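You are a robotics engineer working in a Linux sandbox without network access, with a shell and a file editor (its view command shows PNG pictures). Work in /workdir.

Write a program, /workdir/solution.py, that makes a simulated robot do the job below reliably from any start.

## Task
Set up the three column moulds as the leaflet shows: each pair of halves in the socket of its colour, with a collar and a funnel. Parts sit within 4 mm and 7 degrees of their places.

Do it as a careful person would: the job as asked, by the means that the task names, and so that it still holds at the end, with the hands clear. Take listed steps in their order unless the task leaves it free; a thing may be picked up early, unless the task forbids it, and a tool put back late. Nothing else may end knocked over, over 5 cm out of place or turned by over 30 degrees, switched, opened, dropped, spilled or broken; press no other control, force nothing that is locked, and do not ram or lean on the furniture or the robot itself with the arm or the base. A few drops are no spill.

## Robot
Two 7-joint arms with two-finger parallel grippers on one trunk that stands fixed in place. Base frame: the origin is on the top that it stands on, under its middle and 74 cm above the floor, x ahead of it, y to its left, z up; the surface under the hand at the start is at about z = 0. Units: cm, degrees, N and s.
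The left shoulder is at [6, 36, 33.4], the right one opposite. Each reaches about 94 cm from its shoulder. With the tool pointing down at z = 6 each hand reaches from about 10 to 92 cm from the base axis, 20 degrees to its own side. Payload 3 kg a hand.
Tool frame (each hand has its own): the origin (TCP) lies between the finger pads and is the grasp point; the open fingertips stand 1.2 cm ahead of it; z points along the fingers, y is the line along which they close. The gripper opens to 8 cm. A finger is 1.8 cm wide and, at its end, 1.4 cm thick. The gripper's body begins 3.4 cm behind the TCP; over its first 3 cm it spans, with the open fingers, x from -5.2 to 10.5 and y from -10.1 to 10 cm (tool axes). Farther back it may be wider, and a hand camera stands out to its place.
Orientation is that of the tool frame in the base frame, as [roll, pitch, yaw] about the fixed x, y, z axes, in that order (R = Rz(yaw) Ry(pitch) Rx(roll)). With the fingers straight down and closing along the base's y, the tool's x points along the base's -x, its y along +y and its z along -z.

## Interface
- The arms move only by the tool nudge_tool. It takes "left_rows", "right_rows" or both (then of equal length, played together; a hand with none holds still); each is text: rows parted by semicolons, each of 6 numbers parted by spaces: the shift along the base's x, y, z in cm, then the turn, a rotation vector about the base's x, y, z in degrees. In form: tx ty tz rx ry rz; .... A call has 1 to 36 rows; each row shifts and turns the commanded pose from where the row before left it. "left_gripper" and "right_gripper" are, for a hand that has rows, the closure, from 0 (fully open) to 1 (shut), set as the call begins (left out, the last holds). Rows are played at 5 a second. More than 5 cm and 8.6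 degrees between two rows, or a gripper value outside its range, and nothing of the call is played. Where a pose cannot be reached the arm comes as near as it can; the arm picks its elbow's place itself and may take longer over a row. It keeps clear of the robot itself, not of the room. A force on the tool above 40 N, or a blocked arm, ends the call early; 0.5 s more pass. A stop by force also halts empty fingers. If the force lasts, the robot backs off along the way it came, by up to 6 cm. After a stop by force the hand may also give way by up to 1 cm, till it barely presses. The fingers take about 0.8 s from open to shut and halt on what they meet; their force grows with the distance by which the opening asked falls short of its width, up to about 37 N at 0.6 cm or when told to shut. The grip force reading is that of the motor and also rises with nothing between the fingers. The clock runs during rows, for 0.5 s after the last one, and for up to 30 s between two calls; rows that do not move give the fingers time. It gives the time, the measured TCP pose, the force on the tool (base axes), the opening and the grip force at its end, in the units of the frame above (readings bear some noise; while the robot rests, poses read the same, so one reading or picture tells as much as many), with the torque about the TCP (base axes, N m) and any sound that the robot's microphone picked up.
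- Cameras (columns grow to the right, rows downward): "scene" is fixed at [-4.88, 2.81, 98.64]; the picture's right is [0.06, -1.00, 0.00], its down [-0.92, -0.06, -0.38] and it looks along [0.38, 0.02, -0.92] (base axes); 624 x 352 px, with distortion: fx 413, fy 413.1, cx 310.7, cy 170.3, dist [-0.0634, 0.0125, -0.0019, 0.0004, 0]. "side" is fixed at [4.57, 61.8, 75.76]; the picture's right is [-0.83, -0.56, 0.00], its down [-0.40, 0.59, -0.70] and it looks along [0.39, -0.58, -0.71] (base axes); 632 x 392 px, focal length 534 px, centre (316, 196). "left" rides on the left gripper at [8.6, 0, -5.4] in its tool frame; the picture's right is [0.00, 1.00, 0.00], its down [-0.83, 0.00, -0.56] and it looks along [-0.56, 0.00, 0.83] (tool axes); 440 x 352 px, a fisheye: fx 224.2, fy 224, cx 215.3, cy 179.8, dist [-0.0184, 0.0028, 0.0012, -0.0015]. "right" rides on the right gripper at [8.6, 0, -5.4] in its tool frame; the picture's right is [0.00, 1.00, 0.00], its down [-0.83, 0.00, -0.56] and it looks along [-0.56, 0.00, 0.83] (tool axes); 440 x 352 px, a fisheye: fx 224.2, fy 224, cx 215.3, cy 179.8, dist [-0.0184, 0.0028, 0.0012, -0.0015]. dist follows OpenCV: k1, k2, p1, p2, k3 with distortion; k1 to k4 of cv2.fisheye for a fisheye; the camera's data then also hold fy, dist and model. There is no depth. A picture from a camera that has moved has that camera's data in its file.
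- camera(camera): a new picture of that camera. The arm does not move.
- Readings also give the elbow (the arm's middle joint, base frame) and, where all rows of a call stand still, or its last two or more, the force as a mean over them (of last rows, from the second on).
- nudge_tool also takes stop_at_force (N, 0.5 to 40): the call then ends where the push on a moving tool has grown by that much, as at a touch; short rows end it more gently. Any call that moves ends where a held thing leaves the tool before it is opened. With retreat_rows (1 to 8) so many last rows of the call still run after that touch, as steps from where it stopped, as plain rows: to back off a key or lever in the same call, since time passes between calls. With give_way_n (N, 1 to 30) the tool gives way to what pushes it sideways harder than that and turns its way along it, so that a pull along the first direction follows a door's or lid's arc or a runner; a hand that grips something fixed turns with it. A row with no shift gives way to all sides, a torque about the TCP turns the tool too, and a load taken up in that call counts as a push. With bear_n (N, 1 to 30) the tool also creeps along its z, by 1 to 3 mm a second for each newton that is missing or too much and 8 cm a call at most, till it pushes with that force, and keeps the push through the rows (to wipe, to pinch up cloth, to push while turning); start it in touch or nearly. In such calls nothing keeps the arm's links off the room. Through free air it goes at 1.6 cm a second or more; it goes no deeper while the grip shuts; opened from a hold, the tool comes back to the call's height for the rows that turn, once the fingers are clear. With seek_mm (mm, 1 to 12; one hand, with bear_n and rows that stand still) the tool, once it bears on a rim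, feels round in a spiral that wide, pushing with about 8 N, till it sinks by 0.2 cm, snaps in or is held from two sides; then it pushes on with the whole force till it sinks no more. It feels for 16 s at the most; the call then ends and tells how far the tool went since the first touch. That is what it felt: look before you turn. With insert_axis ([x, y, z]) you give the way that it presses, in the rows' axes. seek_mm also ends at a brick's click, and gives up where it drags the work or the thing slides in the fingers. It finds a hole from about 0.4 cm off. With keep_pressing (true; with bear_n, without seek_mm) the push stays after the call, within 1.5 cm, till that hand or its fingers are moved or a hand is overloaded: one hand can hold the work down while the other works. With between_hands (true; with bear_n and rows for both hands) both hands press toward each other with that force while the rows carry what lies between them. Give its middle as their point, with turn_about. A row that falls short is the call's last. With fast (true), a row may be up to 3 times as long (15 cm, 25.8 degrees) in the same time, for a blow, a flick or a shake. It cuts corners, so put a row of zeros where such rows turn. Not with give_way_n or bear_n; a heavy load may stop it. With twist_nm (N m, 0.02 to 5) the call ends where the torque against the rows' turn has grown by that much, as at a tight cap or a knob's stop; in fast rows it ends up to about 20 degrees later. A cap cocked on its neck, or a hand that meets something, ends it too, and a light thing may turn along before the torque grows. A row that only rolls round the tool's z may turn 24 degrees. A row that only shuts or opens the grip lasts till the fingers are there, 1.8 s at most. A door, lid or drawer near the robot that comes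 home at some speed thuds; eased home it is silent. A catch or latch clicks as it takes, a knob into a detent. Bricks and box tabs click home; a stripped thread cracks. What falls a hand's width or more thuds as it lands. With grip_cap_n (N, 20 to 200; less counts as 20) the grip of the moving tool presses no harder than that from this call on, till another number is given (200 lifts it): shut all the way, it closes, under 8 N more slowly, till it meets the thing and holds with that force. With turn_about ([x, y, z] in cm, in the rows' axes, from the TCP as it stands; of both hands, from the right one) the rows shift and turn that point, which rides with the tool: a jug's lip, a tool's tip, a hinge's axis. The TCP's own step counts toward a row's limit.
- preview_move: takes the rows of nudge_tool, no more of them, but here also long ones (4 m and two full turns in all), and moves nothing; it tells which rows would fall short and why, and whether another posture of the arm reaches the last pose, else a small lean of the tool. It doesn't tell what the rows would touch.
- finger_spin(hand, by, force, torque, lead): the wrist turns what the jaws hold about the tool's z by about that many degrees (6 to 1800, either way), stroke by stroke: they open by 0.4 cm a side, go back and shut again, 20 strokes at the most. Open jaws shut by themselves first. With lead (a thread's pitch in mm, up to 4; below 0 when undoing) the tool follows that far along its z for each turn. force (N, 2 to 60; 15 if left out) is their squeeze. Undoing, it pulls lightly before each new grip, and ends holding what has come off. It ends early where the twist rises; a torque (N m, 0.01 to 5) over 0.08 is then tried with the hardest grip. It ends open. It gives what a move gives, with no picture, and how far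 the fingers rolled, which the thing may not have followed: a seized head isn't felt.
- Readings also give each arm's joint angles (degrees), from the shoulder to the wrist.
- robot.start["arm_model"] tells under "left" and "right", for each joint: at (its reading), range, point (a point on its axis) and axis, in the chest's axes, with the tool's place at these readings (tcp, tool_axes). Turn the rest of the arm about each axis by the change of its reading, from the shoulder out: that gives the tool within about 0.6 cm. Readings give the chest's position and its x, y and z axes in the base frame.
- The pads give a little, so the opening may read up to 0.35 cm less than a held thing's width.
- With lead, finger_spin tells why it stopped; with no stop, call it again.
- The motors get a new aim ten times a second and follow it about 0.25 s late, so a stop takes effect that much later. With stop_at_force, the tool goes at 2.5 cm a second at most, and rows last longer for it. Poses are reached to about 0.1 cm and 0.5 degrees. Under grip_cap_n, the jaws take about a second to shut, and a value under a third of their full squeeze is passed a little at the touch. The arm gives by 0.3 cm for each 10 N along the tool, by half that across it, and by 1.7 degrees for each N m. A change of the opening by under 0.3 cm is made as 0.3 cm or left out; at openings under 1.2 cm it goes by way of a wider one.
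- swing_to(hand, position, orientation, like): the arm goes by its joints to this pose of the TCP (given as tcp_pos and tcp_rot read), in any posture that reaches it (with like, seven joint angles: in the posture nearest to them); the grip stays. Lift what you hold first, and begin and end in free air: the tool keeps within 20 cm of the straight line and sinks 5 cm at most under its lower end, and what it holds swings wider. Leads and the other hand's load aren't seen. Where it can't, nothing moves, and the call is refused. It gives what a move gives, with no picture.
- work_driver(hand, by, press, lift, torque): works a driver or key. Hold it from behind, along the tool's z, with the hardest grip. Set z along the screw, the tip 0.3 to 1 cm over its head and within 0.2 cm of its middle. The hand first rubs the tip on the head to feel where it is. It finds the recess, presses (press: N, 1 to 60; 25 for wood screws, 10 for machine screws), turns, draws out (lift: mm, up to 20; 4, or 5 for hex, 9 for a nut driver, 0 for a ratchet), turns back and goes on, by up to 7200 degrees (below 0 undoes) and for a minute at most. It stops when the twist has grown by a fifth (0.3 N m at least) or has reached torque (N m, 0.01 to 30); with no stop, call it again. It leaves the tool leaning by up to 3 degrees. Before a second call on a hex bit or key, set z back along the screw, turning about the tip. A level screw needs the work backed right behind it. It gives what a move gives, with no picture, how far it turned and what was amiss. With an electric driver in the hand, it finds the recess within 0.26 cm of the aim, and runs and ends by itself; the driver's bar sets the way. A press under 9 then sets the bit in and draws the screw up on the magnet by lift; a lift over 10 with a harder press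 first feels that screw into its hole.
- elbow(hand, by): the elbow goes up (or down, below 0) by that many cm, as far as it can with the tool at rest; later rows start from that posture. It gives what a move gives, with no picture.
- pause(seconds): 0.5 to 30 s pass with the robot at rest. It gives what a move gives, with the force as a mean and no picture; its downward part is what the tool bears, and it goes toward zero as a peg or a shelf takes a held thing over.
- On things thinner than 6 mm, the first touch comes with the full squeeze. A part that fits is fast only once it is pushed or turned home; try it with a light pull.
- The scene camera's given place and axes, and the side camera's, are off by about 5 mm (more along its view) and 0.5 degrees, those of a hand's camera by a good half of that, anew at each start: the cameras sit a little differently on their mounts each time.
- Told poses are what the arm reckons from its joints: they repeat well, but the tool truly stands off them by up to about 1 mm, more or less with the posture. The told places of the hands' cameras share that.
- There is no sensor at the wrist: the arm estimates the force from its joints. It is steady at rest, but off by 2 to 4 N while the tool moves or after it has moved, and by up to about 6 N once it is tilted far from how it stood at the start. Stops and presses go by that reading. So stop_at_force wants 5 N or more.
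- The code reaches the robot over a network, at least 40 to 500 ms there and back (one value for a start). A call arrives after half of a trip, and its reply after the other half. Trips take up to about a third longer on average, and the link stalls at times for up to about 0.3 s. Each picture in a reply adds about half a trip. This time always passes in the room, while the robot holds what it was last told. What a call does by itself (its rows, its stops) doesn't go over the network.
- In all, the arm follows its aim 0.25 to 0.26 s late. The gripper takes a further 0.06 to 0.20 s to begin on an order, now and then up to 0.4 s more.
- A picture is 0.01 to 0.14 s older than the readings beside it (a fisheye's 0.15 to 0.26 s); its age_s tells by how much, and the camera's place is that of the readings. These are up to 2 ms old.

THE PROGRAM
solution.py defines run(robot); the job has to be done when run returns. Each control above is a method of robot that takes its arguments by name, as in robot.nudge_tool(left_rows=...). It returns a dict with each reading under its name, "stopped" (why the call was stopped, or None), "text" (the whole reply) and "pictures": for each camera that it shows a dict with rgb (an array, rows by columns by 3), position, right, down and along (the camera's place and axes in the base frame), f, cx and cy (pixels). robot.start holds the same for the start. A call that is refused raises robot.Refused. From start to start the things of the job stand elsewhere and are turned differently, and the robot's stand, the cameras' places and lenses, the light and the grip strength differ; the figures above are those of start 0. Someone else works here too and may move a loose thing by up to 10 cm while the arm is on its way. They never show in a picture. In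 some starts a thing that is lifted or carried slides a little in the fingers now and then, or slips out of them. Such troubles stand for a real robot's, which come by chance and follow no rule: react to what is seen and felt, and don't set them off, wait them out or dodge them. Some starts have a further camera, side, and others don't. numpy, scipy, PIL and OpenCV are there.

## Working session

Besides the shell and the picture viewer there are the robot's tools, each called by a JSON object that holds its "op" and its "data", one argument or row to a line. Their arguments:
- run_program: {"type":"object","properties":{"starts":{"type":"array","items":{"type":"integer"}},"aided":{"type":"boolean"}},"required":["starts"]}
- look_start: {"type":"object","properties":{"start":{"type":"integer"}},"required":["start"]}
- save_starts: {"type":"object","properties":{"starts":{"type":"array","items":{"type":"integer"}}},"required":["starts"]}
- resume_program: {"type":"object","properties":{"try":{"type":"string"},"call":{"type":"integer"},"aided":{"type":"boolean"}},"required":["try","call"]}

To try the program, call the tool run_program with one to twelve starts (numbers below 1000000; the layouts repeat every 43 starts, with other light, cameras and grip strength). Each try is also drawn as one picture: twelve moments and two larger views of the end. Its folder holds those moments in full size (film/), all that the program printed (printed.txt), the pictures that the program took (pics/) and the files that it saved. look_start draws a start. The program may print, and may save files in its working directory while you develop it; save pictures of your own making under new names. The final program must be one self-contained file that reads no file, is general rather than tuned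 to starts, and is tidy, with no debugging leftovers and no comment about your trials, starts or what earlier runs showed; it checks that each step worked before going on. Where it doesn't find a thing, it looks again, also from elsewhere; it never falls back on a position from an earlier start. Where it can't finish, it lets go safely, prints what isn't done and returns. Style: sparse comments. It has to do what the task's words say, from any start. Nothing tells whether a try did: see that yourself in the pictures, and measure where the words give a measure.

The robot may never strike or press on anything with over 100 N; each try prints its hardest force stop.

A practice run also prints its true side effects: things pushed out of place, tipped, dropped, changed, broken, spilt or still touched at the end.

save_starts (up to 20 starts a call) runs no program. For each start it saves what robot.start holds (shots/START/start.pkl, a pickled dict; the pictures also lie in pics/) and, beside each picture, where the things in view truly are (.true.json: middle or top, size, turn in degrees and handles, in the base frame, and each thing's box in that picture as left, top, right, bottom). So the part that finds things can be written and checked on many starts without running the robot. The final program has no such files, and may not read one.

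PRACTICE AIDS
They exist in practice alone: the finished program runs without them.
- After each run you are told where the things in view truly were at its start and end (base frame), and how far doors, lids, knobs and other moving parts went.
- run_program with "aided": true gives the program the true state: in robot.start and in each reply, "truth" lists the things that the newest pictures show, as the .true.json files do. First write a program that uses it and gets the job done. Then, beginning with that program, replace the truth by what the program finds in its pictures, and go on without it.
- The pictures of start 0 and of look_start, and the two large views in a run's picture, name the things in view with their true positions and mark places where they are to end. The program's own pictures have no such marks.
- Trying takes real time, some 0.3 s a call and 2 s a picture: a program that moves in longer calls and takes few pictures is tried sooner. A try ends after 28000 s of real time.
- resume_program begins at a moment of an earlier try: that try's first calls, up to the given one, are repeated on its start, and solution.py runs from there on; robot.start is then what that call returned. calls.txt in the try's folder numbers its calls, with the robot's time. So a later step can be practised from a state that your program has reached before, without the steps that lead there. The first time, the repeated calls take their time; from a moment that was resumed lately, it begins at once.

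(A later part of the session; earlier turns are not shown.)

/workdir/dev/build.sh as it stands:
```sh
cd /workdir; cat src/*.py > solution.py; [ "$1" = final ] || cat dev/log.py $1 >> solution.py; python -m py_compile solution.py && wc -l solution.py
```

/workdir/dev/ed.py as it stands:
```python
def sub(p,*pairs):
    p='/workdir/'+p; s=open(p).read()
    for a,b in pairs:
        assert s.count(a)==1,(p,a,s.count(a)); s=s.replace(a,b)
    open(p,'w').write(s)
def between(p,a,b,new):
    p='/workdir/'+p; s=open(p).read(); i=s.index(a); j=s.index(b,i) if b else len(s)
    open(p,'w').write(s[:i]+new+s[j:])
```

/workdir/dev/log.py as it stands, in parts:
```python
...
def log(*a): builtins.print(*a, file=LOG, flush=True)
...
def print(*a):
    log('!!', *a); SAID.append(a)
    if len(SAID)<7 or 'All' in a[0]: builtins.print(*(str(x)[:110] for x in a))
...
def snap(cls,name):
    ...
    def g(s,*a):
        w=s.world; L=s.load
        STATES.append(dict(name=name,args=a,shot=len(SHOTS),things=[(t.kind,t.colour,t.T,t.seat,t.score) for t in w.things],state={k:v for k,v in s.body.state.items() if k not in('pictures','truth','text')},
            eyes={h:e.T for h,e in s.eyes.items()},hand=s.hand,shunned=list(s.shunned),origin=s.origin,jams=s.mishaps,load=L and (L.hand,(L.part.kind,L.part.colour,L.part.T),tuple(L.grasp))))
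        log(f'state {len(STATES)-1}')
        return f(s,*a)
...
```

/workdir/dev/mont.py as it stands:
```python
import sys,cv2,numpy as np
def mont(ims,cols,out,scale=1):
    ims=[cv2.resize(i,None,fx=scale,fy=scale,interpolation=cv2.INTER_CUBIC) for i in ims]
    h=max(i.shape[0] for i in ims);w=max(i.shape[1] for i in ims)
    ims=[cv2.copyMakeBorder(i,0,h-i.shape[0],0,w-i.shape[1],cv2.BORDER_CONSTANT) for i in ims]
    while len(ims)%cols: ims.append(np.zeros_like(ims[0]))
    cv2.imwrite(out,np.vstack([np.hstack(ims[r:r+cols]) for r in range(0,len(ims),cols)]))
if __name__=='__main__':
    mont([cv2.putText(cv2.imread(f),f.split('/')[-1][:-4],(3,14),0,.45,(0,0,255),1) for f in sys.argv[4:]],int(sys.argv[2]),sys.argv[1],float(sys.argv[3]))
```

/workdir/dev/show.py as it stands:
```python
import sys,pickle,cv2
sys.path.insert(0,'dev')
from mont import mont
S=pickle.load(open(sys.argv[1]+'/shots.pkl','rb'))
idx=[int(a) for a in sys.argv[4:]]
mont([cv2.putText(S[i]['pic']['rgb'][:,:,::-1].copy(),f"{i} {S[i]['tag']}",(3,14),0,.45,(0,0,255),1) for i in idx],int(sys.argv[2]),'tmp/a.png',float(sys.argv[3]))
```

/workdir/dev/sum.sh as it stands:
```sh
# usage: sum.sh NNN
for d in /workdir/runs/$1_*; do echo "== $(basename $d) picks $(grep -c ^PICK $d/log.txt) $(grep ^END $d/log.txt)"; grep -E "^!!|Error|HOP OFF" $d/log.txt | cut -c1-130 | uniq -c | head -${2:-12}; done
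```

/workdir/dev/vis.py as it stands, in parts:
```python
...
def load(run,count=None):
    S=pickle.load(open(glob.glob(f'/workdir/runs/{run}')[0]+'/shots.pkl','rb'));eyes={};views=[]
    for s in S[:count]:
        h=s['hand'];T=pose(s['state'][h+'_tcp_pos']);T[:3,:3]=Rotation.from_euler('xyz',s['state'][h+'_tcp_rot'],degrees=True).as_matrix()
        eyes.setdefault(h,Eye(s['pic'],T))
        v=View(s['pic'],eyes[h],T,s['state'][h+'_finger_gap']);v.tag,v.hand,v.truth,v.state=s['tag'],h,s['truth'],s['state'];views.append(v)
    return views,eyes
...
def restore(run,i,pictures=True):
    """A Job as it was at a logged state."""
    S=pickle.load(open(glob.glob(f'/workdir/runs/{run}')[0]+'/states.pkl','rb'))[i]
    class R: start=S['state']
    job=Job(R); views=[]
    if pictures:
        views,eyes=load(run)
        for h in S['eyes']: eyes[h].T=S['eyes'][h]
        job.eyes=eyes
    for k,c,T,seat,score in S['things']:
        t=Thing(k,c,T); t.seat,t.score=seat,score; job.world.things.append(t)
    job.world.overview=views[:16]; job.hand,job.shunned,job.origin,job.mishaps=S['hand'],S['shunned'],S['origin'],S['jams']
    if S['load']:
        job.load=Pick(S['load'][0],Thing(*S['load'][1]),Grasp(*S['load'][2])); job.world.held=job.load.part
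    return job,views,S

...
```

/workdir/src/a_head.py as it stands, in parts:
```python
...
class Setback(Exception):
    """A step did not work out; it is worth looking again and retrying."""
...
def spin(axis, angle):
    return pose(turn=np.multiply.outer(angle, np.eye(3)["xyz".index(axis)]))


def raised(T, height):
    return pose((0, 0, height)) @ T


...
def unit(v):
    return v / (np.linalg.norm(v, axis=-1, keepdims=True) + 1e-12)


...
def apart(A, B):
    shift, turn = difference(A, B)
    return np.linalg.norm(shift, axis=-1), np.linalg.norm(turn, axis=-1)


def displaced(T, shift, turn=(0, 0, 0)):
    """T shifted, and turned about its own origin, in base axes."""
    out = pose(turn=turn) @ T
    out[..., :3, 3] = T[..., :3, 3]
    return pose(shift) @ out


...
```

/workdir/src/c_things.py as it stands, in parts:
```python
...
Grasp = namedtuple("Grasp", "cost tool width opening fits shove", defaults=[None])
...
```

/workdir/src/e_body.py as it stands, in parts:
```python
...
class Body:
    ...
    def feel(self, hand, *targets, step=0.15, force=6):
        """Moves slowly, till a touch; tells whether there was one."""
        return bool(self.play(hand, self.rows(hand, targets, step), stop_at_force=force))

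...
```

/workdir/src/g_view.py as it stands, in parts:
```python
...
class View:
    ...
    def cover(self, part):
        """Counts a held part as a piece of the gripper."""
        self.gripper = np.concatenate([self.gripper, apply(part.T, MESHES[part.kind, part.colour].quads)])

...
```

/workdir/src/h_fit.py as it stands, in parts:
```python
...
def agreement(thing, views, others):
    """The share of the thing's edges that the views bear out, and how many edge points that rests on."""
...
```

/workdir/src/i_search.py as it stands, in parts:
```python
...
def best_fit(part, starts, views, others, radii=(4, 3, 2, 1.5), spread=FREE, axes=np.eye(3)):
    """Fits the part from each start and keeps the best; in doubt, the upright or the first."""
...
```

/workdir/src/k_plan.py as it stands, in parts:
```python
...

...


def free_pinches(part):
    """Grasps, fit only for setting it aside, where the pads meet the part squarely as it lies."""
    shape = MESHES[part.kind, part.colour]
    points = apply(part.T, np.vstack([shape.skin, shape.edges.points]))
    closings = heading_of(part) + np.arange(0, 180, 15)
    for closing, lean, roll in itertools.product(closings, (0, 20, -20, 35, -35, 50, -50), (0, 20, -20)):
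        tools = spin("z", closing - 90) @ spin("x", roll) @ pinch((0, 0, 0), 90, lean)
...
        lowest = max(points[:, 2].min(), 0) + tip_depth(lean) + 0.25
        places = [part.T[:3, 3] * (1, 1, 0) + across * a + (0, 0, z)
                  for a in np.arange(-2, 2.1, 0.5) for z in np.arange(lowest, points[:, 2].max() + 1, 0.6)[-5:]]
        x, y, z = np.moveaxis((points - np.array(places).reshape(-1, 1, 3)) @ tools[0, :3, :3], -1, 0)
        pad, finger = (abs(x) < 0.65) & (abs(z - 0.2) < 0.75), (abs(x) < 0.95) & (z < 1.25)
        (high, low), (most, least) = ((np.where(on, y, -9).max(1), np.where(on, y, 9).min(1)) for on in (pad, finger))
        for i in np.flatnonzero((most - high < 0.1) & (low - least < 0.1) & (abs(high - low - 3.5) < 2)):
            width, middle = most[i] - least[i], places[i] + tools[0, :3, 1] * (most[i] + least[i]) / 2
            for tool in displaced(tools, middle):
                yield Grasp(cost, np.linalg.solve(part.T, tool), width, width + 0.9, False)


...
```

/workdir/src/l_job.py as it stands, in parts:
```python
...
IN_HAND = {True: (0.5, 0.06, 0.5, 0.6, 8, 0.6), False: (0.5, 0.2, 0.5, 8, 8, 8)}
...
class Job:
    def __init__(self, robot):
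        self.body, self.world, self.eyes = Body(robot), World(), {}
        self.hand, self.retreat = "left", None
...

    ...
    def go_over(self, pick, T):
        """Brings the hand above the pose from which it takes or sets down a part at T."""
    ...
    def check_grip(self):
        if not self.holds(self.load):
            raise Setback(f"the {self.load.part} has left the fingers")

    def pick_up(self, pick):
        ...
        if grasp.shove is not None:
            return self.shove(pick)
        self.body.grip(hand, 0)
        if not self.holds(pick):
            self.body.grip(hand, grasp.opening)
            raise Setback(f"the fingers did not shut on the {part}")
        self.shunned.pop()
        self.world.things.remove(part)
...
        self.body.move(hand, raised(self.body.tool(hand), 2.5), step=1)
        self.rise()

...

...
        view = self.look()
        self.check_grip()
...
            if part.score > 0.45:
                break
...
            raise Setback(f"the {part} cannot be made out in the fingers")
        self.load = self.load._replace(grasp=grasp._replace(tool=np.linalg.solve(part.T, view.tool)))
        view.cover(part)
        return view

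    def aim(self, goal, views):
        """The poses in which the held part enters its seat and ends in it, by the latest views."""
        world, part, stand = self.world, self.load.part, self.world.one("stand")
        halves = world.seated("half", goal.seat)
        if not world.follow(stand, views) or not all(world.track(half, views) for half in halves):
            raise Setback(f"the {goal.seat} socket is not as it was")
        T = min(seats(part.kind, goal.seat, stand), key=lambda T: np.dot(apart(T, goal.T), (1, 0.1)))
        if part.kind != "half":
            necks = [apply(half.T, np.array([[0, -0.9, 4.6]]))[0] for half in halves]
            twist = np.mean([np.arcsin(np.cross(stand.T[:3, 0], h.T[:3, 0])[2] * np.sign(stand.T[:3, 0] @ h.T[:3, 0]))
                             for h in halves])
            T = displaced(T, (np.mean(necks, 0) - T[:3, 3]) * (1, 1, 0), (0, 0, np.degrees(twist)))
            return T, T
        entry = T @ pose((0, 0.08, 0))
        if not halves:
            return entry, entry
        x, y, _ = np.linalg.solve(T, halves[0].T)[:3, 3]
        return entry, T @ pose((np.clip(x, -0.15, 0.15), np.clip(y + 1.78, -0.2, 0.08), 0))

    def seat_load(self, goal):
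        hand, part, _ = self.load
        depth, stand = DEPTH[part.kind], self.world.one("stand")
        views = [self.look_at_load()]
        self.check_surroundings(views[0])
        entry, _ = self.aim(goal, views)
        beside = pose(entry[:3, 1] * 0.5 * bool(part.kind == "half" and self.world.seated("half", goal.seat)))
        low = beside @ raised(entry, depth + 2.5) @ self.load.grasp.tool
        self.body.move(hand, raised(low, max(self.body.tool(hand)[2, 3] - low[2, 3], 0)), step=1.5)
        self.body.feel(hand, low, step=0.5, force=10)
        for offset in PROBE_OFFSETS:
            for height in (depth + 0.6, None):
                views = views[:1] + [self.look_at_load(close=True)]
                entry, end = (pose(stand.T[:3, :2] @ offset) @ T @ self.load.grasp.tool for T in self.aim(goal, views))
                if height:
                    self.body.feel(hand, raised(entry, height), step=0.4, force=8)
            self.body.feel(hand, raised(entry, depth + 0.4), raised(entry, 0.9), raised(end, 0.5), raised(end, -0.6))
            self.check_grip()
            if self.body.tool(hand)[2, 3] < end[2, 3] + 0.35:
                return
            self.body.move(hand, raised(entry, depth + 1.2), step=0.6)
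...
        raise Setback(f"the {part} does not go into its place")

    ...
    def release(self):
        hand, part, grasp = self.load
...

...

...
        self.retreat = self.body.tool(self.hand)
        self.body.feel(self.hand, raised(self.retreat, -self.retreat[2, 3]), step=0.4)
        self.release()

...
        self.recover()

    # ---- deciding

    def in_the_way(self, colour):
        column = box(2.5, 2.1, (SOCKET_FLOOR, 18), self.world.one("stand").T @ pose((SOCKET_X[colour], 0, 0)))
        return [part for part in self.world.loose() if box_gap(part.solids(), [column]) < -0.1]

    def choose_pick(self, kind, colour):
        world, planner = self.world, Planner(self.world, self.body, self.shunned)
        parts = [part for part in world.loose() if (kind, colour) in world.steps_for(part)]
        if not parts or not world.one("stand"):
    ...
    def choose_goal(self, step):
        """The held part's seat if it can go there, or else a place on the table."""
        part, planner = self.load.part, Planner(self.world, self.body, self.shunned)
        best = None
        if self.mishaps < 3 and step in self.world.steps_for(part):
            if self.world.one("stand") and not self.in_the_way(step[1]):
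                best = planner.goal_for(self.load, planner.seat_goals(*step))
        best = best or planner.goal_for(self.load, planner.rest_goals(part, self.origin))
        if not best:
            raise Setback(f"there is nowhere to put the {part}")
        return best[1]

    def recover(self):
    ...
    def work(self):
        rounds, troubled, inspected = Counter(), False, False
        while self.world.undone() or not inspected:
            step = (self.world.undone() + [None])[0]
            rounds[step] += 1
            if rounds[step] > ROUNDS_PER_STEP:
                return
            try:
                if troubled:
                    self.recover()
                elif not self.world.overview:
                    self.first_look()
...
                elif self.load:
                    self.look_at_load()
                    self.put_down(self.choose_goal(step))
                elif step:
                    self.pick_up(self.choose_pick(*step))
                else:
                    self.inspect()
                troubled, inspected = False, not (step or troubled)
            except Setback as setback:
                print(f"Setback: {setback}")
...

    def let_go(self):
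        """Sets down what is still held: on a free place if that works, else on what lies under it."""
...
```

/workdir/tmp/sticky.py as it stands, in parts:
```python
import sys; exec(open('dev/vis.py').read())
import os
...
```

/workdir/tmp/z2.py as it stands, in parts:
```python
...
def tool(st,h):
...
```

```bash
cd /workdir; cat > tmp/e1.py <<'E'
import sys; sys.path.insert(0,'dev')
from ed import *
between('src/l_job.py','    def look_at_load(','    def aim(','''    def look_at_load(self, close=False):
        """A view, from which the held part's pose in the fingers is measured anew. Close views show less of it."""
        view = self.look()
        self.check_grip()
        (_, part, grasp), things = self.load, self.world.things
        expected, as_before = part.T, agreement(part, [view], things)[0]
        holds = [grasp.tool] if grasp.fits or part.kind == "funnel" else [grasp.tool, squared(grasp.tool)]
        for swings, least in (((0, 9, -9), 0.3), ((0, 20, -20, 35, -35, 50, -50, 70, -70), 0.45)):
            slides = [raised(view.tool, -down) @ spin("y", swung) @ np.linalg.inv(hold)
                      for hold in holds for down in (0, 0.4, 0.8, 1.3, 2, -0.4) for swung in swings]
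            trial = copy.copy(part)
            best_fit(trial, slides, [view], things, (8, 6, 4, 3, 2, 1.5), IN_HAND[grasp.fits], view.tool[:3, :3])
            if trial.score > max(least, as_before + 0.06 * close - 0.05 * (not close)):
                part.T, as_before = trial.T, trial.score
            if as_before > 0.45:
                break
        part.score = as_before
        if part.score < 0.3 and not close:
            raise Setback(f"the {part} cannot be made out in the fingers")
        self.load = self.load._replace(grasp=grasp._replace(tool=np.linalg.solve(part.T, view.tool)))
        view.cover(part)
        return view

''')
sub('src/l_job.py',
('''        expected, as_before = part.T, agreement(part, [view], things)[0]
''','''        part.score = agreement(part, [view], things)[0]
'''),
('''            if trial.score > max(least, as_before + 0.06 * close - 0.05 * (not close)):
                part.T, as_before = trial.T, trial.score
            if as_before > 0.45:
                break
        part.score = as_before
''','''            if trial.score > max(least, part.score + (0.06 if close else -0.05)):
                part.T, part.score = trial.T, trial.score
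            if part.score > 0.45:
                break
'''),
('self.look_at_load(needed=False)','self.look_at_load(close=True)'),
('self.load = self.origin = None\n','self.load = self.taken = self.origin = None\n'),
('self.shunned, self.doubted, self.jams, self.early_moves = [], [], 0, 0','self.shunned, self.doubted, self.mishaps, self.early_moves = [], [], 0, 0'),
('''        self.load, self.origin, self.world.held, self.jams = pick, part.T, part, 0
''','''        self.load = self.taken = pick
        self.origin, self.world.held, self.mishaps = part.T, part, 0
'''),
('''        self.jams += 2
        raise''','''        self.mishaps += 2
        raise'''),
('if self.jams < 2 and step','if self.mishaps < 3 and step'),
('''    # ---- deciding
''','''    def set_down_by_feel(self):
        self.retreat = self.body.tool(self.hand)
        self.body.feel(self.hand, raised(self.retreat, -self.retreat[2, 3]), step=0.4)
        self.release()

    def put_back(self):
        self.load = self.taken
        self.go_over(self.load, self.origin)
        self.set_down_by_feel()
        self.recover()

    # ---- deciding
'''),
('''                elif self.load:
                    self.look_at_load()''','''                elif self.load and self.mishaps > 5:
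                    self.put_back()
                elif self.load:
                    self.look_at_load()'''),
('''                troubled = True

''','''                troubled, self.mishaps = True, self.mishaps + 1

'''),
('''                self.retreat = self.body.tool(self.hand)
                self.body.feel(self.hand, raised(self.retreat, -self.retreat[2, 3]), step=0.4)
                self.release()

    def finish''','''                self.set_down_by_feel()

    def finish'''),
)
sub('src/k_plan.py',
('''def free_pinches(part):''','''def squared(tool):
    """A tool's pose on a flat-sided part, once the pads have turned the part square to them."""
    closing = tool[:3, 1]
    axis = max(np.vstack([np.eye(3), -np.eye(3)]), key=lambda axis: axis @ closing)
    return displaced(tool, (0, 0, 0), unit(np.cross(closing, axis)) * np.degrees(np.arccos(min(axis @ closing, 1))))


def free_pinches(part):'''),
('''        across = spin("z", closing + 90)[:3, 0]
''','''        across, held = spin("z", closing + 90)[:3, 0], np.linalg.solve(part.T, tools[0])
        skew = 0 if part.kind == "funnel" else apart(held, squared(held))[1]
        cost = 10 + abs(lean) / 12 + abs(roll) / 4 + skew / 2
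'''),
('Grasp(10 + abs(lean) / 12 + abs(roll) / 4, np.linalg.solve','Grasp(cost, np.linalg.solve'))
sub('dev/log.py',('jams=s.jams','jams=s.mishaps'))
sub('dev/vis.py',('job.jams=','job.mishaps='))
E
python tmp/e1.py; grep -n "jams" src/*.py tmp/p5.py tmp/mc.py tmp/q2.py dev/plansim.py; sh dev/build.sh
cat > tmp/t1.py <<'E'
import sys; exec(open('dev/vis.py').read())
SS=pickle.load(open('runs/021_start103/states.pkl','rb')); S=SS[10]
views,eyes=load('021_start103',56)
for h in S['eyes']: eyes[h].T=S['eyes'][h]
job,_,S=restore('021_start103',10,False); job.eyes=eyes
p=[t for t in SS[9]['things'] if t[0]=='half' and t[1]=='yellow' and not t[3]][0]
v=views[51]
T=raised(p[2],0); tool0=raised(v.tool,2.6-v.tool[2,3])
job.load=job.load._replace(grasp=job.load.grasp._replace(tool=np.linalg.solve(T,tool0)))
def look():
    job.load.part.T=v.tool@np.linalg.inv(job.load.grasp.tool); return v
job.look=look; job.check_grip=lambda:None
t=time.time(); job.look_at_load(); print(job.load.part.T,job.load.part.score,time.time()-t,[ (t['centre'],t['tilt']) for t in v.truth if 'yellow' in t['name']])
job.world.overview=views[:16]
print(job.choose_goal(('half','yellow')))
E
python tmp/t1.py
```

```text
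2022 solution.py
[[ 1.   -0.   -0.04 21.71]
 [ 0.04  0.    1.   24.95]
 [-0.   -1.    0.   15.86]
 [ 0.    0.    0.    1.  ]] 0.7610824748086323 1.128607988357544 [([21.6, 25.0, 15.9], 90), ([25.7, 14.3, 6.7], 0)]
Goal(cost=22.0, T=array([[-0.87,  0.  ,  0.5 , 20.  ],
       [-0.5 , -0.  , -0.87,  0.  ],
       [ 0.  , -1.  ,  0.  ,  0.9 ],
       [ 0.  ,  0.  ,  0.  ,  1.  ]]), seat=None)
```

{"op": "run_program", "data": {
  "starts": [141,164,131,132,133,134],
  "aided": true
}}

```text
start 141: the program ran to its end; ended at 1561 s after 745 calls; force stops 0; side effects: none; picture: runs/022_start141/film.png
truly, at the start (base frame, cm): column stand middle [27.9, -1.8, 1.7], turned -5.0 degrees; green column half middle [21.9, 31.1, 6.3], turned -90.0 degrees; green column half middle [27.5, 23.9, 6.3], turned -90.0 degrees; column collar middle [21.6, -20.2, 2.4], turned -98.0 degrees; pouring funnel middle [18.8, -35.0, 1.8], turned -179.0 degrees; yellow column half middle [21.9, 23.9, 6.3], turned 90.0 degrees; yellow column half middle [21.9, 18.9, 5.5], turned 5.0 degrees; column collar middle [28.2, -21.0, 2.4], turned -98.0 degrees; pouring funnel middle [27.2, -28.4, 2.6], turned 82.0 degrees; purple column half middle [27.5, 31.1, 6.3], turned 90.0 degrees; purple column half middle [33.1, 23.9, 6.3], turned 90.0 degrees; column collar middle [38.8, -19.7, 1.8], turned -79.0 degrees; pouring funnel middle [33.7, -29.3, 2.6], turned 82.0 degrees; masking tape middle [61.5, -44.0, 1.3], turned 90.0 degrees; column mould leaflet middle [53.7, 3.3, 13.3], turned -89.0 degrees; ball of twine middle [63.0, 49.0, 3.5], turned 120.0 degrees
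truly, at the end (base frame, cm): column stand middle [27.9, -1.8, 1.7], turned -5.0 degrees; green column half middle [19.5, -0.1, 6.7], turned -5.0 degrees; green column half middle [19.3, -1.9, 6.7], turned 175.0 degrees; column collar middle [27.9, -1.8, 11.2], turned 175.0 degrees; pouring funnel middle [31.9, 11.5, 2.3], turned 155.0 degrees; yellow column half middle [28.0, -0.8, 6.7], turned -5.0 degrees; yellow column half middle [27.8, -2.7, 6.7], turned 175.0 degrees; column collar middle [19.4, -1.1, 11.2], turned 175.0 degrees; pouring funnel middle [27.9, -1.9, 13.2], turned 85.0 degrees; purple column half middle [36.5, -1.6, 6.7], turned -5.0 degrees; purple column half middle [36.3, -3.4, 6.7], turned 175.0 degrees; column collar middle [36.4, -2.5, 11.2], turned 175.0 degrees; pouring funnel middle [19.4, -1.1, 13.2], turned 78.0 degrees
Setback: the fingers did not shut on the funnel
Setback: the funnel is not where it was
Setback: the funnel is not where it was
Setback: the funnel is not where it was
Setback: the funnel is not where it was
Setback: the funnel is not where it was

start 164: the program ran to its end; ended at 961 s after 544 calls; force stops 0; side effects: none; picture: runs/022_start164/film.png
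truly, at the start (base frame, cm): column stand middle [25.6, 1.9, 1.7], turned 112.0 degrees; green column half middle [16.9, 31.1, 6.3], turned -90.0 degrees; green column half middle [22.5, 23.9, 6.3], turned -90.0 degrees; column collar middle [16.9, -19.9, 2.4], turned -90.0 degrees; pouring funnel middle [16.9, -27.3, 2.6], turned 90.0 degrees; yellow column half middle [16.9, 23.9, 6.3], turned 90.0 degrees; yellow column half middle [28.1, 31.1, 6.3], turned -90.0 degrees; column collar middle [23.5, -19.9, 2.4], turned -90.0 degrees; pouring funnel middle [23.5, -27.3, 2.6], turned 90.0 degrees; purple column half middle [22.5, 31.1, 6.3], turned 90.0 degrees; purple column half middle [28.1, 23.9, 6.3], turned 90.0 degrees; column collar middle [33.6, -16.8, 1.9], turned -162.0 degrees; pouring funnel middle [30.1, -27.3, 2.6], turned 90.0 degrees; masking tape middle [56.5, -44.0, 1.3], turned 90.0 degrees; column mould leaflet middle [47.5, 2.0, 13.3], turned -90.0 degrees; ball of twine middle [58.0, 49.0, 3.5], turned 120.0 degrees
truly, at the end (base frame, cm): column stand middle [25.6, 1.9, 1.7], turned 112.0 degrees; green column half middle [29.6, -5.7, 6.7], turned -69.0 degrees; green column half middle [27.9, -6.4, 6.7], turned 111.0 degrees; column collar middle [22.5, 9.7, 11.2], turned 112.0 degrees; pouring funnel middle [22.4, 9.7, 13.2], turned 47.0 degrees; yellow column half middle [24.7, 1.5, 6.7], turned 111.0 degrees; yellow column half middle [26.4, 2.2, 6.7], turned -69.0 degrees; column collar middle [25.6, 1.9, 11.2], turned -69.0 degrees; pouring funnel middle [25.6, 1.8, 13.2], turned 94.0 degrees; purple column half middle [21.6, 9.4, 6.7], turned 111.0 degrees; purple column half middle [23.3, 10.1, 6.7], turned -68.0 degrees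; column collar middle [28.7, -6.0, 11.2], turned -69.0 degrees; pouring funnel middle [28.8, -6.0, 13.2], turned 77.0 degrees
Setback: the collar is not where it was
All three moulds are set up.

start 131: the program ran to its end; ended at 710 s after 492 calls; force stops 0; side effects: none; picture: runs/022_start131/film.png
truly, at the start (base frame, cm): column stand middle [33.2, -1.5, 1.7], turned -124.0 degrees; green column half middle [26.9, 26.1, 6.3], turned -90.0 degrees; green column half middle [32.5, 18.9, 6.3], turned -90.0 degrees; column collar middle [22.8, -24.2, 2.2], turned -152.0 degrees; pouring funnel middle [26.9, -32.3, 2.6], turned 90.0 degrees; yellow column half middle [26.9, 18.9, 6.3], turned 90.0 degrees; yellow column half middle [38.1, 26.1, 6.3], turned -90.0 degrees; column collar middle [32.7, -23.6, 2.4], turned -58.0 degrees; pouring funnel middle [33.5, -32.3, 2.6], turned 90.0 degrees; purple column half middle [32.5, 26.1, 6.3], turned 90.0 degrees; purple column half middle [38.1, 18.9, 6.3], turned 90.0 degrees; column collar middle [42.2, -22.3, 2.4], turned 132.0 degrees; pouring funnel middle [40.1, -32.3, 2.6], turned 90.0 degrees; column mould leaflet middle [58.3, -4.1, 13.3], turned -86.0 degrees; ball of twine middle [68.0, 44.0, 3.5], turned 120.0 degrees; masking tape middle [66.5, -49.0, 1.3], turned 90.0 degrees
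truly, at the end (base frame, cm): column stand middle [33.2, -1.5, 1.7], turned -124.0 degrees; green column half middle [38.7, 5.0, 6.7], turned -124.0 degrees; green column half middle [37.2, 6.0, 6.7], turned 56.0 degrees; column collar middle [28.4, -8.5, 11.2], turned 56.0 degrees; pouring funnel middle [28.4, -8.5, 13.2], turned 98.0 degrees; yellow column half middle [32.5, -1.0, 6.7], turned 56.0 degrees; yellow column half middle [33.9, -2.0, 6.7], turned -124.0 degrees; column collar middle [33.2, -1.5, 11.2], turned -125.0 degrees; pouring funnel middle [33.2, -1.5, 13.2], turned 84.0 degrees; purple column half middle [27.6, -8.0, 6.7], turned 56.0 degrees; purple column half middle [29.2, -9.0, 6.7], turned -125.0 degrees; column collar middle [38.0, 5.6, 11.2], turned 56.0 degrees; pouring funnel middle [38.0, 5.4, 13.2], turned 87.0 degrees
All three moulds are set up.

start 132: the program ran to its end; ended at 786 s after 527 calls; force stops 0; side effects: none; picture: runs/022_start132/film.png
truly, at the start (base frame, cm): column stand middle [31.4, 12.9, 1.7], turned 21.0 degrees; green column half middle [26.9, 36.1, 6.3], turned -90.0 degrees; green column half middle [32.5, 28.9, 6.3], turned -90.0 degrees; column collar middle [22.8, -15.6, 2.1], turned -178.0 degrees; pouring funnel middle [26.9, -22.3, 2.6], turned 90.0 degrees; yellow column half middle [26.9, 28.9, 6.3], turned 90.0 degrees; yellow column half middle [38.1, 36.1, 6.3], turned -90.0 degrees; column collar middle [32.0, -12.4, 2.4], turned 44.0 degrees; pouring funnel middle [33.5, -22.3, 2.6], turned 90.0 degrees; purple column half middle [32.5, 36.1, 6.3], turned 90.0 degrees; purple column half middle [38.1, 28.9, 6.3], turned 90.0 degrees; column collar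 middle [42.9, -15.5, 2.4], turned -109.0 degrees; pouring funnel middle [40.6, -27.7, 2.3], turned 17.0 degrees; column mould leaflet middle [57.9, 11.6, 13.3], turned -91.0 degrees; ball of twine middle [68.0, 54.0, 3.5], turned 120.0 degrees; funnel holder middle [33.5, -18.5, 0.8], turned -90.0 degrees
truly, at the end (base frame, cm): column stand middle [31.4, 12.9, 1.7], turned 21.0 degrees; green column half middle [23.1, 10.7, 6.7], turned 20.0 degrees; green column half middle [23.7, 9.1, 6.7], turned -160.0 degrees; column collar middle [39.4, 15.9, 11.2], turned -160.0 degrees; pouring funnel middle [23.4, 9.9, 13.2], turned 81.0 degrees; yellow column half middle [31.0, 13.7, 6.7], turned 20.0 degrees; yellow column half middle [31.6, 12.0, 6.7], turned -160.0 degrees; column collar middle [31.3, 12.9, 11.2], turned 20.0 degrees; pouring funnel middle [39.4, 15.8, 13.2], turned 82.0 degrees; purple column half middle [39.7, 15.1, 6.7], turned -159.0 degrees; purple column half middle [39.0, 16.8, 6.7], turned 21.0 degrees; column collar middle [23.4, 9.9, 11.2], turned -160.0 degrees; pouring funnel middle [31.3, 12.8, 13.2], turned 9.0 degrees
Setback: the green half is not where it was
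All three moulds are set up.

start 133: the program ran to its end; ended at 1213 s after 691 calls; force stops 0; side effects: none; picture: runs/022_start133/film.png
truly, at the start (base frame, cm): column stand middle [27.8, 3.9, 1.7], turned 146.0 degrees; green column half middle [26.9, 36.1, 6.3], turned -90.0 degrees; green column half middle [32.5, 28.9, 6.3], turned -90.0 degrees; column collar middle [26.9, -14.9, 2.4], turned -90.0 degrees; pouring funnel middle [26.4, -30.3, 1.8], turned -12.0 degrees; yellow column half middle [26.9, 28.9, 6.3], turned 90.0 degrees; yellow column half middle [38.1, 36.1, 6.3], turned -90.0 degrees; column collar middle [33.5, -14.9, 2.4], turned -90.0 degrees; pouring funnel middle [33.5, -22.3, 2.6], turned 90.0 degrees; purple column half middle [32.5, 36.1, 6.3], turned 90.0 degrees; purple column half middle [38.1, 28.9, 6.3], turned 90.0 degrees; column collar middle [42.0, -19.2, 2.4], turned 74.0 degrees; pouring funnel middle [43.5, -27.9, 2.3], turned 84.0 degrees; column mould leaflet middle [57.9, 11.6, 13.3], turned -97.0 degrees; shell holder middle [32.5, 32.5, 1.4], turned -90.0 degrees; masking tape middle [66.5, -39.0, 1.3], turned 90.0 degrees
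truly, at the end (base frame, cm): column stand middle [27.8, 3.9, 1.7], turned 146.0 degrees; green column half middle [35.3, -0.1, 6.7], turned -34.0 degrees; green column half middle [34.3, -1.5, 6.7], turned 146.0 degrees; column collar middle [20.7, 8.6, 11.2], turned -34.0 degrees; pouring funnel middle [20.6, 8.5, 13.2], turned 106.0 degrees; yellow column half middle [27.3, 3.1, 6.7], turned 147.0 degrees; yellow column half middle [28.3, 4.6, 6.7], turned -33.0 degrees; column collar middle [27.8, 3.9, 11.2], turned -33.0 degrees; pouring funnel middle [34.8, -0.9, 13.2], turned 86.0 degrees; purple column half middle [21.2, 9.3, 6.7], turned -34.0 degrees; purple column half middle [20.2, 7.9, 6.7], turned 146.0 degrees; column collar middle [34.8, -0.9, 11.2], turned 146.0 degrees; pouring funnel middle [27.8, 3.8, 13.2], turned 73.0 degrees
Setback: the collar is not where it was
Setback: the left hand did not get there: it fell short
Setback: the left hand did not get there: it fell short
Setback: the left hand did not get there: it fell short
Setback: the left hand did not get there: it fell short
Setback: the purple socket is not as it was
All three moulds are set up.

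start 134: the program ran to its end; ended at 826 s after 542 calls; force stops 0; side effects: none; picture: runs/022_start134/film.png
truly, at the start (base frame, cm): column stand middle [28.4, 0.8, 1.7], turned 16.0 degrees; green column half middle [26.9, 26.1, 6.3], turned -90.0 degrees; green column half middle [32.5, 18.9, 6.3], turned -90.0 degrees; column collar middle [26.9, -24.9, 2.4], turned -90.0 degrees; pouring funnel middle [25.3, -40.2, 1.7], turned 83.0 degrees; yellow column half middle [26.9, 18.9, 6.3], turned 90.0 degrees; yellow column half middle [38.1, 26.1, 6.3], turned -90.0 degrees; column collar middle [33.5, -24.9, 2.4], turned -90.0 degrees; pouring funnel middle [33.5, -32.3, 2.6], turned 90.0 degrees; purple column half middle [32.5, 26.1, 6.3], turned 90.0 degrees; purple column half middle [38.1, 18.9, 6.3], turned 90.0 degrees; column collar middle [40.1, -24.9, 2.4], turned -90.0 degrees; pouring funnel middle [40.1, -32.3, 2.6], turned 90.0 degrees; column mould leaflet middle [57.1, -8.8, 13.3], turned -95.0 degrees; funnel holder middle [33.5, -28.5, 0.8], turned -90.0 degrees; ball of twine middle [68.0, 44.0, 3.5], turned 120.0 degrees
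truly, at the end (base frame, cm): column stand middle [28.4, 0.8, 1.7], turned 16.0 degrees; green column half middle [20.5, -2.4, 6.7], turned -165.0 degrees; green column half middle [20.0, -0.7, 6.7], turned 16.0 degrees; column collar middle [20.3, -1.6, 11.2], turned -165.0 degrees; pouring funnel middle [36.6, 3.1, 13.2], turned 46.0 degrees; yellow column half middle [28.2, 1.6, 6.7], turned 16.0 degrees; yellow column half middle [28.7, -0.1, 6.7], turned -164.0 degrees; column collar middle [28.5, 0.7, 11.2], turned -164.0 degrees; pouring funnel middle [20.3, -1.5, 13.2], turned 103.0 degrees; purple column half middle [36.8, 2.3, 6.7], turned -164.0 degrees; purple column half middle [36.3, 4.0, 6.7], turned 16.0 degrees; column collar middle [36.6, 3.2, 11.2], turned 16.0 degrees; pouring funnel middle [28.5, 0.8, 13.2], turned 104.0 degrees
Setback: no clear way for the right arm
All three moulds are set up.
```

```bash
cd /workdir; sh dev/sum.sh 022 14; grep -n "did not shut" runs/022_start141/log.txt
```

```text
== 022_start131 picks 12 END real 985
      1 !! All three moulds are set up.
== 022_start132 picks 13 END real 1089
      1 !! Setback: the green half is not where it was
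      1 !! All three moulds are set up.
== 022_start133 picks 19 END real 1529
      1 !! Setback: the collar is not where it was
      1   HOP OFF [ 47.4   0.1  14.  145.8   0.   34.2 -84.6] [ 63.31   0.04  -1.93 145.88  -0.04  34.07 -84.65]
      4 !! Setback: the left hand did not get there: it fell short
      1 !! Setback: the purple socket is not as it was
      1   HOP OFF [  16.6  -14.8   64.9  134.8  -18.5   84.1 -204.6] [ -15.04   25.38  104.36  131.35  -41.81  102.18 -179.92]
      1   HOP OFF [  12.9    1.3   69.5  139.9  -28.6   90.9 -202.5] [  -3.37    9.05   86.51  139.21  -32.95   94.66 -197.05]
      1   HOP OFF [ -13.3   55.5  102.9  141.   -55.2  122.2 -177.5] [ -23.34   32.89  108.11  143.62  -47.41  105.21 -189.49]
      1 !! Setback: the purple socket is not as it was
      1   HOP OFF [ 41.    1.8 -13.7 134.   14.5  73.4  25.9] [ 28.34   1.78  -0.96 133.96  14.1   73.47  25.99]
      1 !! All three moulds are set up.
== 022_start134 picks 14 END real 1114
      1   HOP OFF [ 37.1  -1.5   9.2 119.6 -50.7  32.9 -78.8] [ 13.78  -1.76  32.27 119.68 -49.3   32.22 -79.63]
      1 !! Setback: no clear way for the right arm
      1 !! All three moulds are set up.
== 022_start141 picks 28 END real 3534
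      1 !! Setback: the fingers did not shut on the funnel
     14 !! Setback: the funnel is not where it was
      1 !! Setback: the funnel does not go into its place
      1 !! Not done: the purple column's funnel
== 022_start164 picks 14 END real 1233
      1 !! Setback: the collar is not where it was
      1 !! All three moulds are set up.
468:!! Setback: the fingers did not shut on the funnel
```

```bash
cd /workdir; n=$(grep -n "did not shut" runs/022_start141/log.txt | head -1 | cut -d: -f1); sed -n "$((n-22)),$((n+75))p" runs/022_start141/log.txt | grep -vE "^      [^f]|follow [0-9]  (stand|rack|tray|collar|leaf)|track|^      funnel.*(green|yellow)" | cut -c1-190
```

```text
  shot 107 look_at_load<g t686.2 left [27.83, -1.72, 16.86] gap 4.34
    held funnel [27.88 -1.79 15.11] yaw -5.2 tilt 0.1 s0.63  grasp [-0.06  0.06  1.75] ERR [-0.02  0.01  0.01] y0.0 true tilt 0
    aim [array([ 0.04,  0.03, 13.2 ]), array([ 0.04,  0.03, 13.2 ])]
  feel [27.87, -1.76, 14.95] F[0.4, -1.7, -0.2] gap 4.34 margin 24 stopped in row 16 (left hand): the force on the tool changed left [-0.02  0.07 -0.59]
  grip 5.7 [27.86, -1.76, 14.95] F[0.5, -1.8, -1.0] gap 5.72 margin 24  0.1
  shot 108 put_down<work t694.3 left [27.85, -1.69, 17.64] gap 5.72
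  shot 109 put_down<work t696.6 left [27.86, -1.67, 22.19] gap 5.72
    follow 2  funnel [28.01 -1.76 13.19] yaw -10.3 tilt 0.0 s0.61 yellow ERR [ 0.11  0.14 -0.01] y0.0 true tilt 0
state 24
PICK ('funnel', 'purple') left funnel [ 18.63 -34.92   1.84] yaw -102.2 tilt 61.0 s0.83  w 4.819488897748987 at [-0.94  1.26  0.72] lean 72.0 20.0 137.9s
  grip 5.719488897748987 [19.78, -35.43, 21.2] F[0.3, -0.3, -0.2] gap 5.72 margin 49  0.0
  shot 110 pick_up<work t732.9 left [19.78, -35.43, 21.2] gap 5.72
    follow 1  funnel [ 18.79 -34.99   1.91] yaw -106.9 tilt 61.5 s0.84  ERR [-0.01  0.01  0.11] y0.0 true tilt 61
  shot 111 pick_up<work t736.2 left [20.04, -35.56, 7.67] gap 5.72
    follow 2  funnel [ 18.78 -35.     1.85] yaw -102.2 tilt 61.2 s0.80  ERR [-0.02 -0.    0.05] y0.0 true tilt 61
  feel [19.98, -35.52, 2.92] F[0.3, 0.4, 0.7] gap 5.72 margin 40  left [-0.02  0.05  0.11]
  grip 0 [19.98, -35.5, 2.96] F[-0.2, -0.7, 0.7] gap 0.49 margin 40  23.2
  grip 5.719488897748987 [19.99, -35.5, 2.96] F[-0.2, -0.7, 0.8] gap 5.69 margin 40  0.1
!! Setback: the fingers did not shut on the funnel
state 25
  grip 8 [23.02, -35.54, 29.98] F[0.6, -1.1, -0.3] gap 8.01 margin 37  0.1
  shot 112 scan<survey t750.0 left [23.02, -35.54, 29.99] gap 8.01
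UPDATE 1 views 0s missing {} hints [] 
      funnel [ 18.78 -35.     1.85] yaw -102.2 tilt 61.2 s0.80 
state 26
PICK ('funnel', 'purple') left funnel [ 18.78 -35.     1.85] yaw -102.2 tilt 61.2 s0.80  w 4.834572535098471 at [-0.96  1.26  0.72] lean 88.0 50.0 145.4s
  grip 5.734572535098471 [19.95, -35.49, 21.23] F[0.3, 1.1, 2.3] gap 5.69 margin 46  0.0
  shot 113 pick_up<work t788.4 left [19.95, -35.49, 21.22] gap 5.69
    follow 1 FAILED funnel [ 18.78 -35.     1.85] yaw -102.2 tilt 61.2 s0.06  ERR [0.38 3.6  0.15] y0.0 true tilt 63
!! Setback: the funnel is not where it was
state 27
  grip 8 [23.01, -35.51, 30.01] F[0.6, -0.6, -0.3] gap 8.01 margin 37  0.1
  shot 114 scan<survey t798.9 left [23.01, -35.51, 30.01] gap 8.01
UPDATE 1 views 0s missing {} hints [] 
      funnel [ 18.78 -35.     1.85] yaw -102.2 tilt 61.2 s0.06 
state 28
PICK ('funnel', 'purple') left funnel [ 18.78 -35.     1.85] yaw -102.2 tilt 61.2 s0.06  w 3.809914256923945 at [-1.7   1.52  0.7 ] lean 86.0 28.0 133.0s
  grip 4.709914256923945 [20.25, -33.34, 22.37] F[0.4, -0.5, -0.7] gap 4.71 margin 64  0.1
  shot 115 pick_up<work t833.4 left [20.25, -33.35, 22.37] gap 4.71
    follow 1 FAILED funnel [ 18.78 -35.     1.85] yaw -102.2 tilt 61.2 s0.12  ERR [0.38 3.6  0.15] y0.0 true tilt 63
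!! Setback: the funnel is not where it was
state 29
  grip 8 [23.23, -33.44, 29.98] F[-0.3, -0.6, -0.1] gap 8.01 margin 45  0.0
  shot 116 scan<survey t839.0 left [23.23, -33.44, 29.98] gap 8.01
UPDATE 1 views 0s missing {} hints [] 
      funnel [ 18.78 -35.     1.85] yaw -102.2 tilt 61.2 s0.12 
state 30
PICK ('funnel', 'purple') left funnel [ 18.78 -35.     1.85] yaw -102.2 tilt 61.2 s0.12  w 4.817796751428682 at [-0.93  1.26  0.71] lean 72.0 20.0 140.6s
  grip 5.717796751428683 [19.96, -35.52, 21.23] F[0.4, 0.7, 0.4] gap 5.69 margin 49  0.1
```

```bash
cd /workdir; python dev/show.py runs/022_start141 3 1.0 110 111 112 113 114 115; grep -E "^PICK|^GOAL|^!!" runs/022_start141/log.txt | tail -42 | cut -c1-170
```

```text
GOAL yellow [27.84 -1.8  11.19] tilt 0.0 lean 0.0 0.0s
PICK ('collar', 'purple') left collar [ 38.73 -19.72   1.74] yaw 100.7 tilt 23.4 s0.80  w 5.1 at [0.   0.   1.24] lean 10.0 14.0 0.9s
GOAL purple [36.29 -2.55 11.2 ] tilt 0.0 lean 9.0 0.1s
PICK ('funnel', 'green') left funnel [ 33.67 -29.2    2.6 ] yaw 2.2 tilt 0.0 s0.66  w 4.65 at [0.  0.  1.7] lean 0.0 0.0 0.1s
GOAL green [19.42 -0.98 13.2 ] tilt 0.0 lean 0.0 0.0s
PICK ('funnel', 'yellow') left funnel [ 27.21 -28.35   2.59] yaw -4.1 tilt 0.0 s0.63  w 4.65 at [0.  0.  1.7] lean 0.0 0.0 0.2s
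GOAL yellow [27.86 -1.76 13.2 ] tilt 0.0 lean 0.0 0.0s
PICK ('funnel', 'purple') left funnel [ 18.63 -34.92   1.84] yaw -102.2 tilt 61.0 s0.83  w 4.819488897748987 at [-0.94  1.26  0.72] lean 72.0 20.0 137.9s
!! Setback: the fingers did not shut on the funnel
PICK ('funnel', 'purple') left funnel [ 18.78 -35.     1.85] yaw -102.2 tilt 61.2 s0.80  w 4.834572535098471 at [-0.96  1.26  0.72] lean 88.0 50.0 145.4s
!! Setback: the funnel is not where it was
PICK ('funnel', 'purple') left funnel [ 18.78 -35.     1.85] yaw -102.2 tilt 61.2 s0.06  w 3.809914256923945 at [-1.7   1.52  0.7 ] lean 86.0 28.0 133.0s
!! Setback: the funnel is not where it was
PICK ('funnel', 'purple') left funnel [ 18.78 -35.     1.85] yaw -102.2 tilt 61.2 s0.12  w 4.817796751428682 at [-0.93  1.26  0.71] lean 72.0 20.0 140.6s
!! Setback: the funnel is not where it was
PICK ('funnel', 'purple') right funnel [ 18.78 -35.     1.85] yaw -102.2 tilt 61.2 s0.08  w 4.834572535098471 at [-0.96  1.26  0.72] lean 88.0 50.0 134.3s
!! Setback: the funnel is not where it was
PICK ('funnel', 'purple') left funnel [ 18.78 -35.     1.85] yaw -102.2 tilt 61.2 s0.07  w 4.834572535098471 at [-0.96  1.26  0.72] lean 88.0 50.0 127.6s
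!! Setback: the funnel is not where it was
PICK ('funnel', 'purple') left funnel [ 18.78 -35.     1.85] yaw -102.2 tilt 61.2 s0.05  w 4.823011230258379 at [-0.94  1.2   1.07] lean 66.0 28.0 120.1s
!! Setback: the funnel is not where it was
PICK ('funnel', 'purple') left funnel [ 18.78 -35.     1.85] yaw -102.2 tilt 61.2 s0.09  w 4.808242596482786 at [-0.99  1.2   1.1 ] lean 79.0 40.0 122.3s
!! Setback: the funnel is not where it was
PICK ('funnel', 'purple') left funnel [ 18.78 -35.     1.85] yaw -102.2 tilt 61.2 s0.06  w 3.809914256923945 at [-1.7   1.52  0.7 ] lean 86.0 28.0 120.3s
!! Setback: the funnel is not where it was
PICK ('funnel', 'purple') left funnel [ 18.78 -35.     1.85] yaw -102.2 tilt 61.2 s0.06  w 4.817796751428682 at [-0.93  1.26  0.71] lean 72.0 20.0 119.9s
!! Setback: the funnel is not where it was
PICK ('funnel', 'purple') right funnel [ 18.78 -35.     1.85] yaw -102.2 tilt 61.2 s0.06  w 4.834572535098471 at [-0.96  1.26  0.72] lean 88.0 50.0 117.8s
!! Setback: the funnel is not where it was
PICK ('funnel', 'purple') left funnel [ 18.78 -35.     1.85] yaw -102.2 tilt 61.2 s0.05  w 4.834572535098471 at [-0.96  1.26  0.72] lean 88.0 50.0 110.3s
!! Setback: the funnel is not where it was
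PICK ('funnel', 'purple') left funnel [ 18.78 -35.     1.85] yaw -102.2 tilt 61.2 s0.08  w 4.823011230258379 at [-0.94  1.2   1.07] lean 66.0 28.0 104.6s
!! Setback: the funnel is not where it was
PICK ('funnel', 'purple') right funnel [ 18.78 -35.     1.85] yaw -102.2 tilt 61.2 s0.10  w 4.694472168869733 at [-0.87  1.53  1.22] lean 71.0 40.0 116.8s
!! Setback: the funnel is not where it was
PICK ('funnel', 'purple') right funnel [ 18.78 -35.     1.85] yaw -102.2 tilt 61.2 s0.07  w 2.0295108364453704 at [-0.93  1.98  1.5 ] lean 56.0 40.0 121.6s
!! Setback: the funnel is not where it was
PICK ('funnel', 'purple') left funnel [ 18.21 -38.64   1.63] yaw 12.4 tilt 63.2 s0.75  w 4.65 at [0.  0.  1.7] lean 40.0 23.0 0.3s
GOAL purple [36.33 -2.52 13.21] tilt 0.0 lean 48.0 0.0s
!! Setback: the funnel does not go into its place
GOAL None [32.   12.    2.25] tilt 0.0 lean 44.0 1.6s
!! Not done: the purple column's funnel
```

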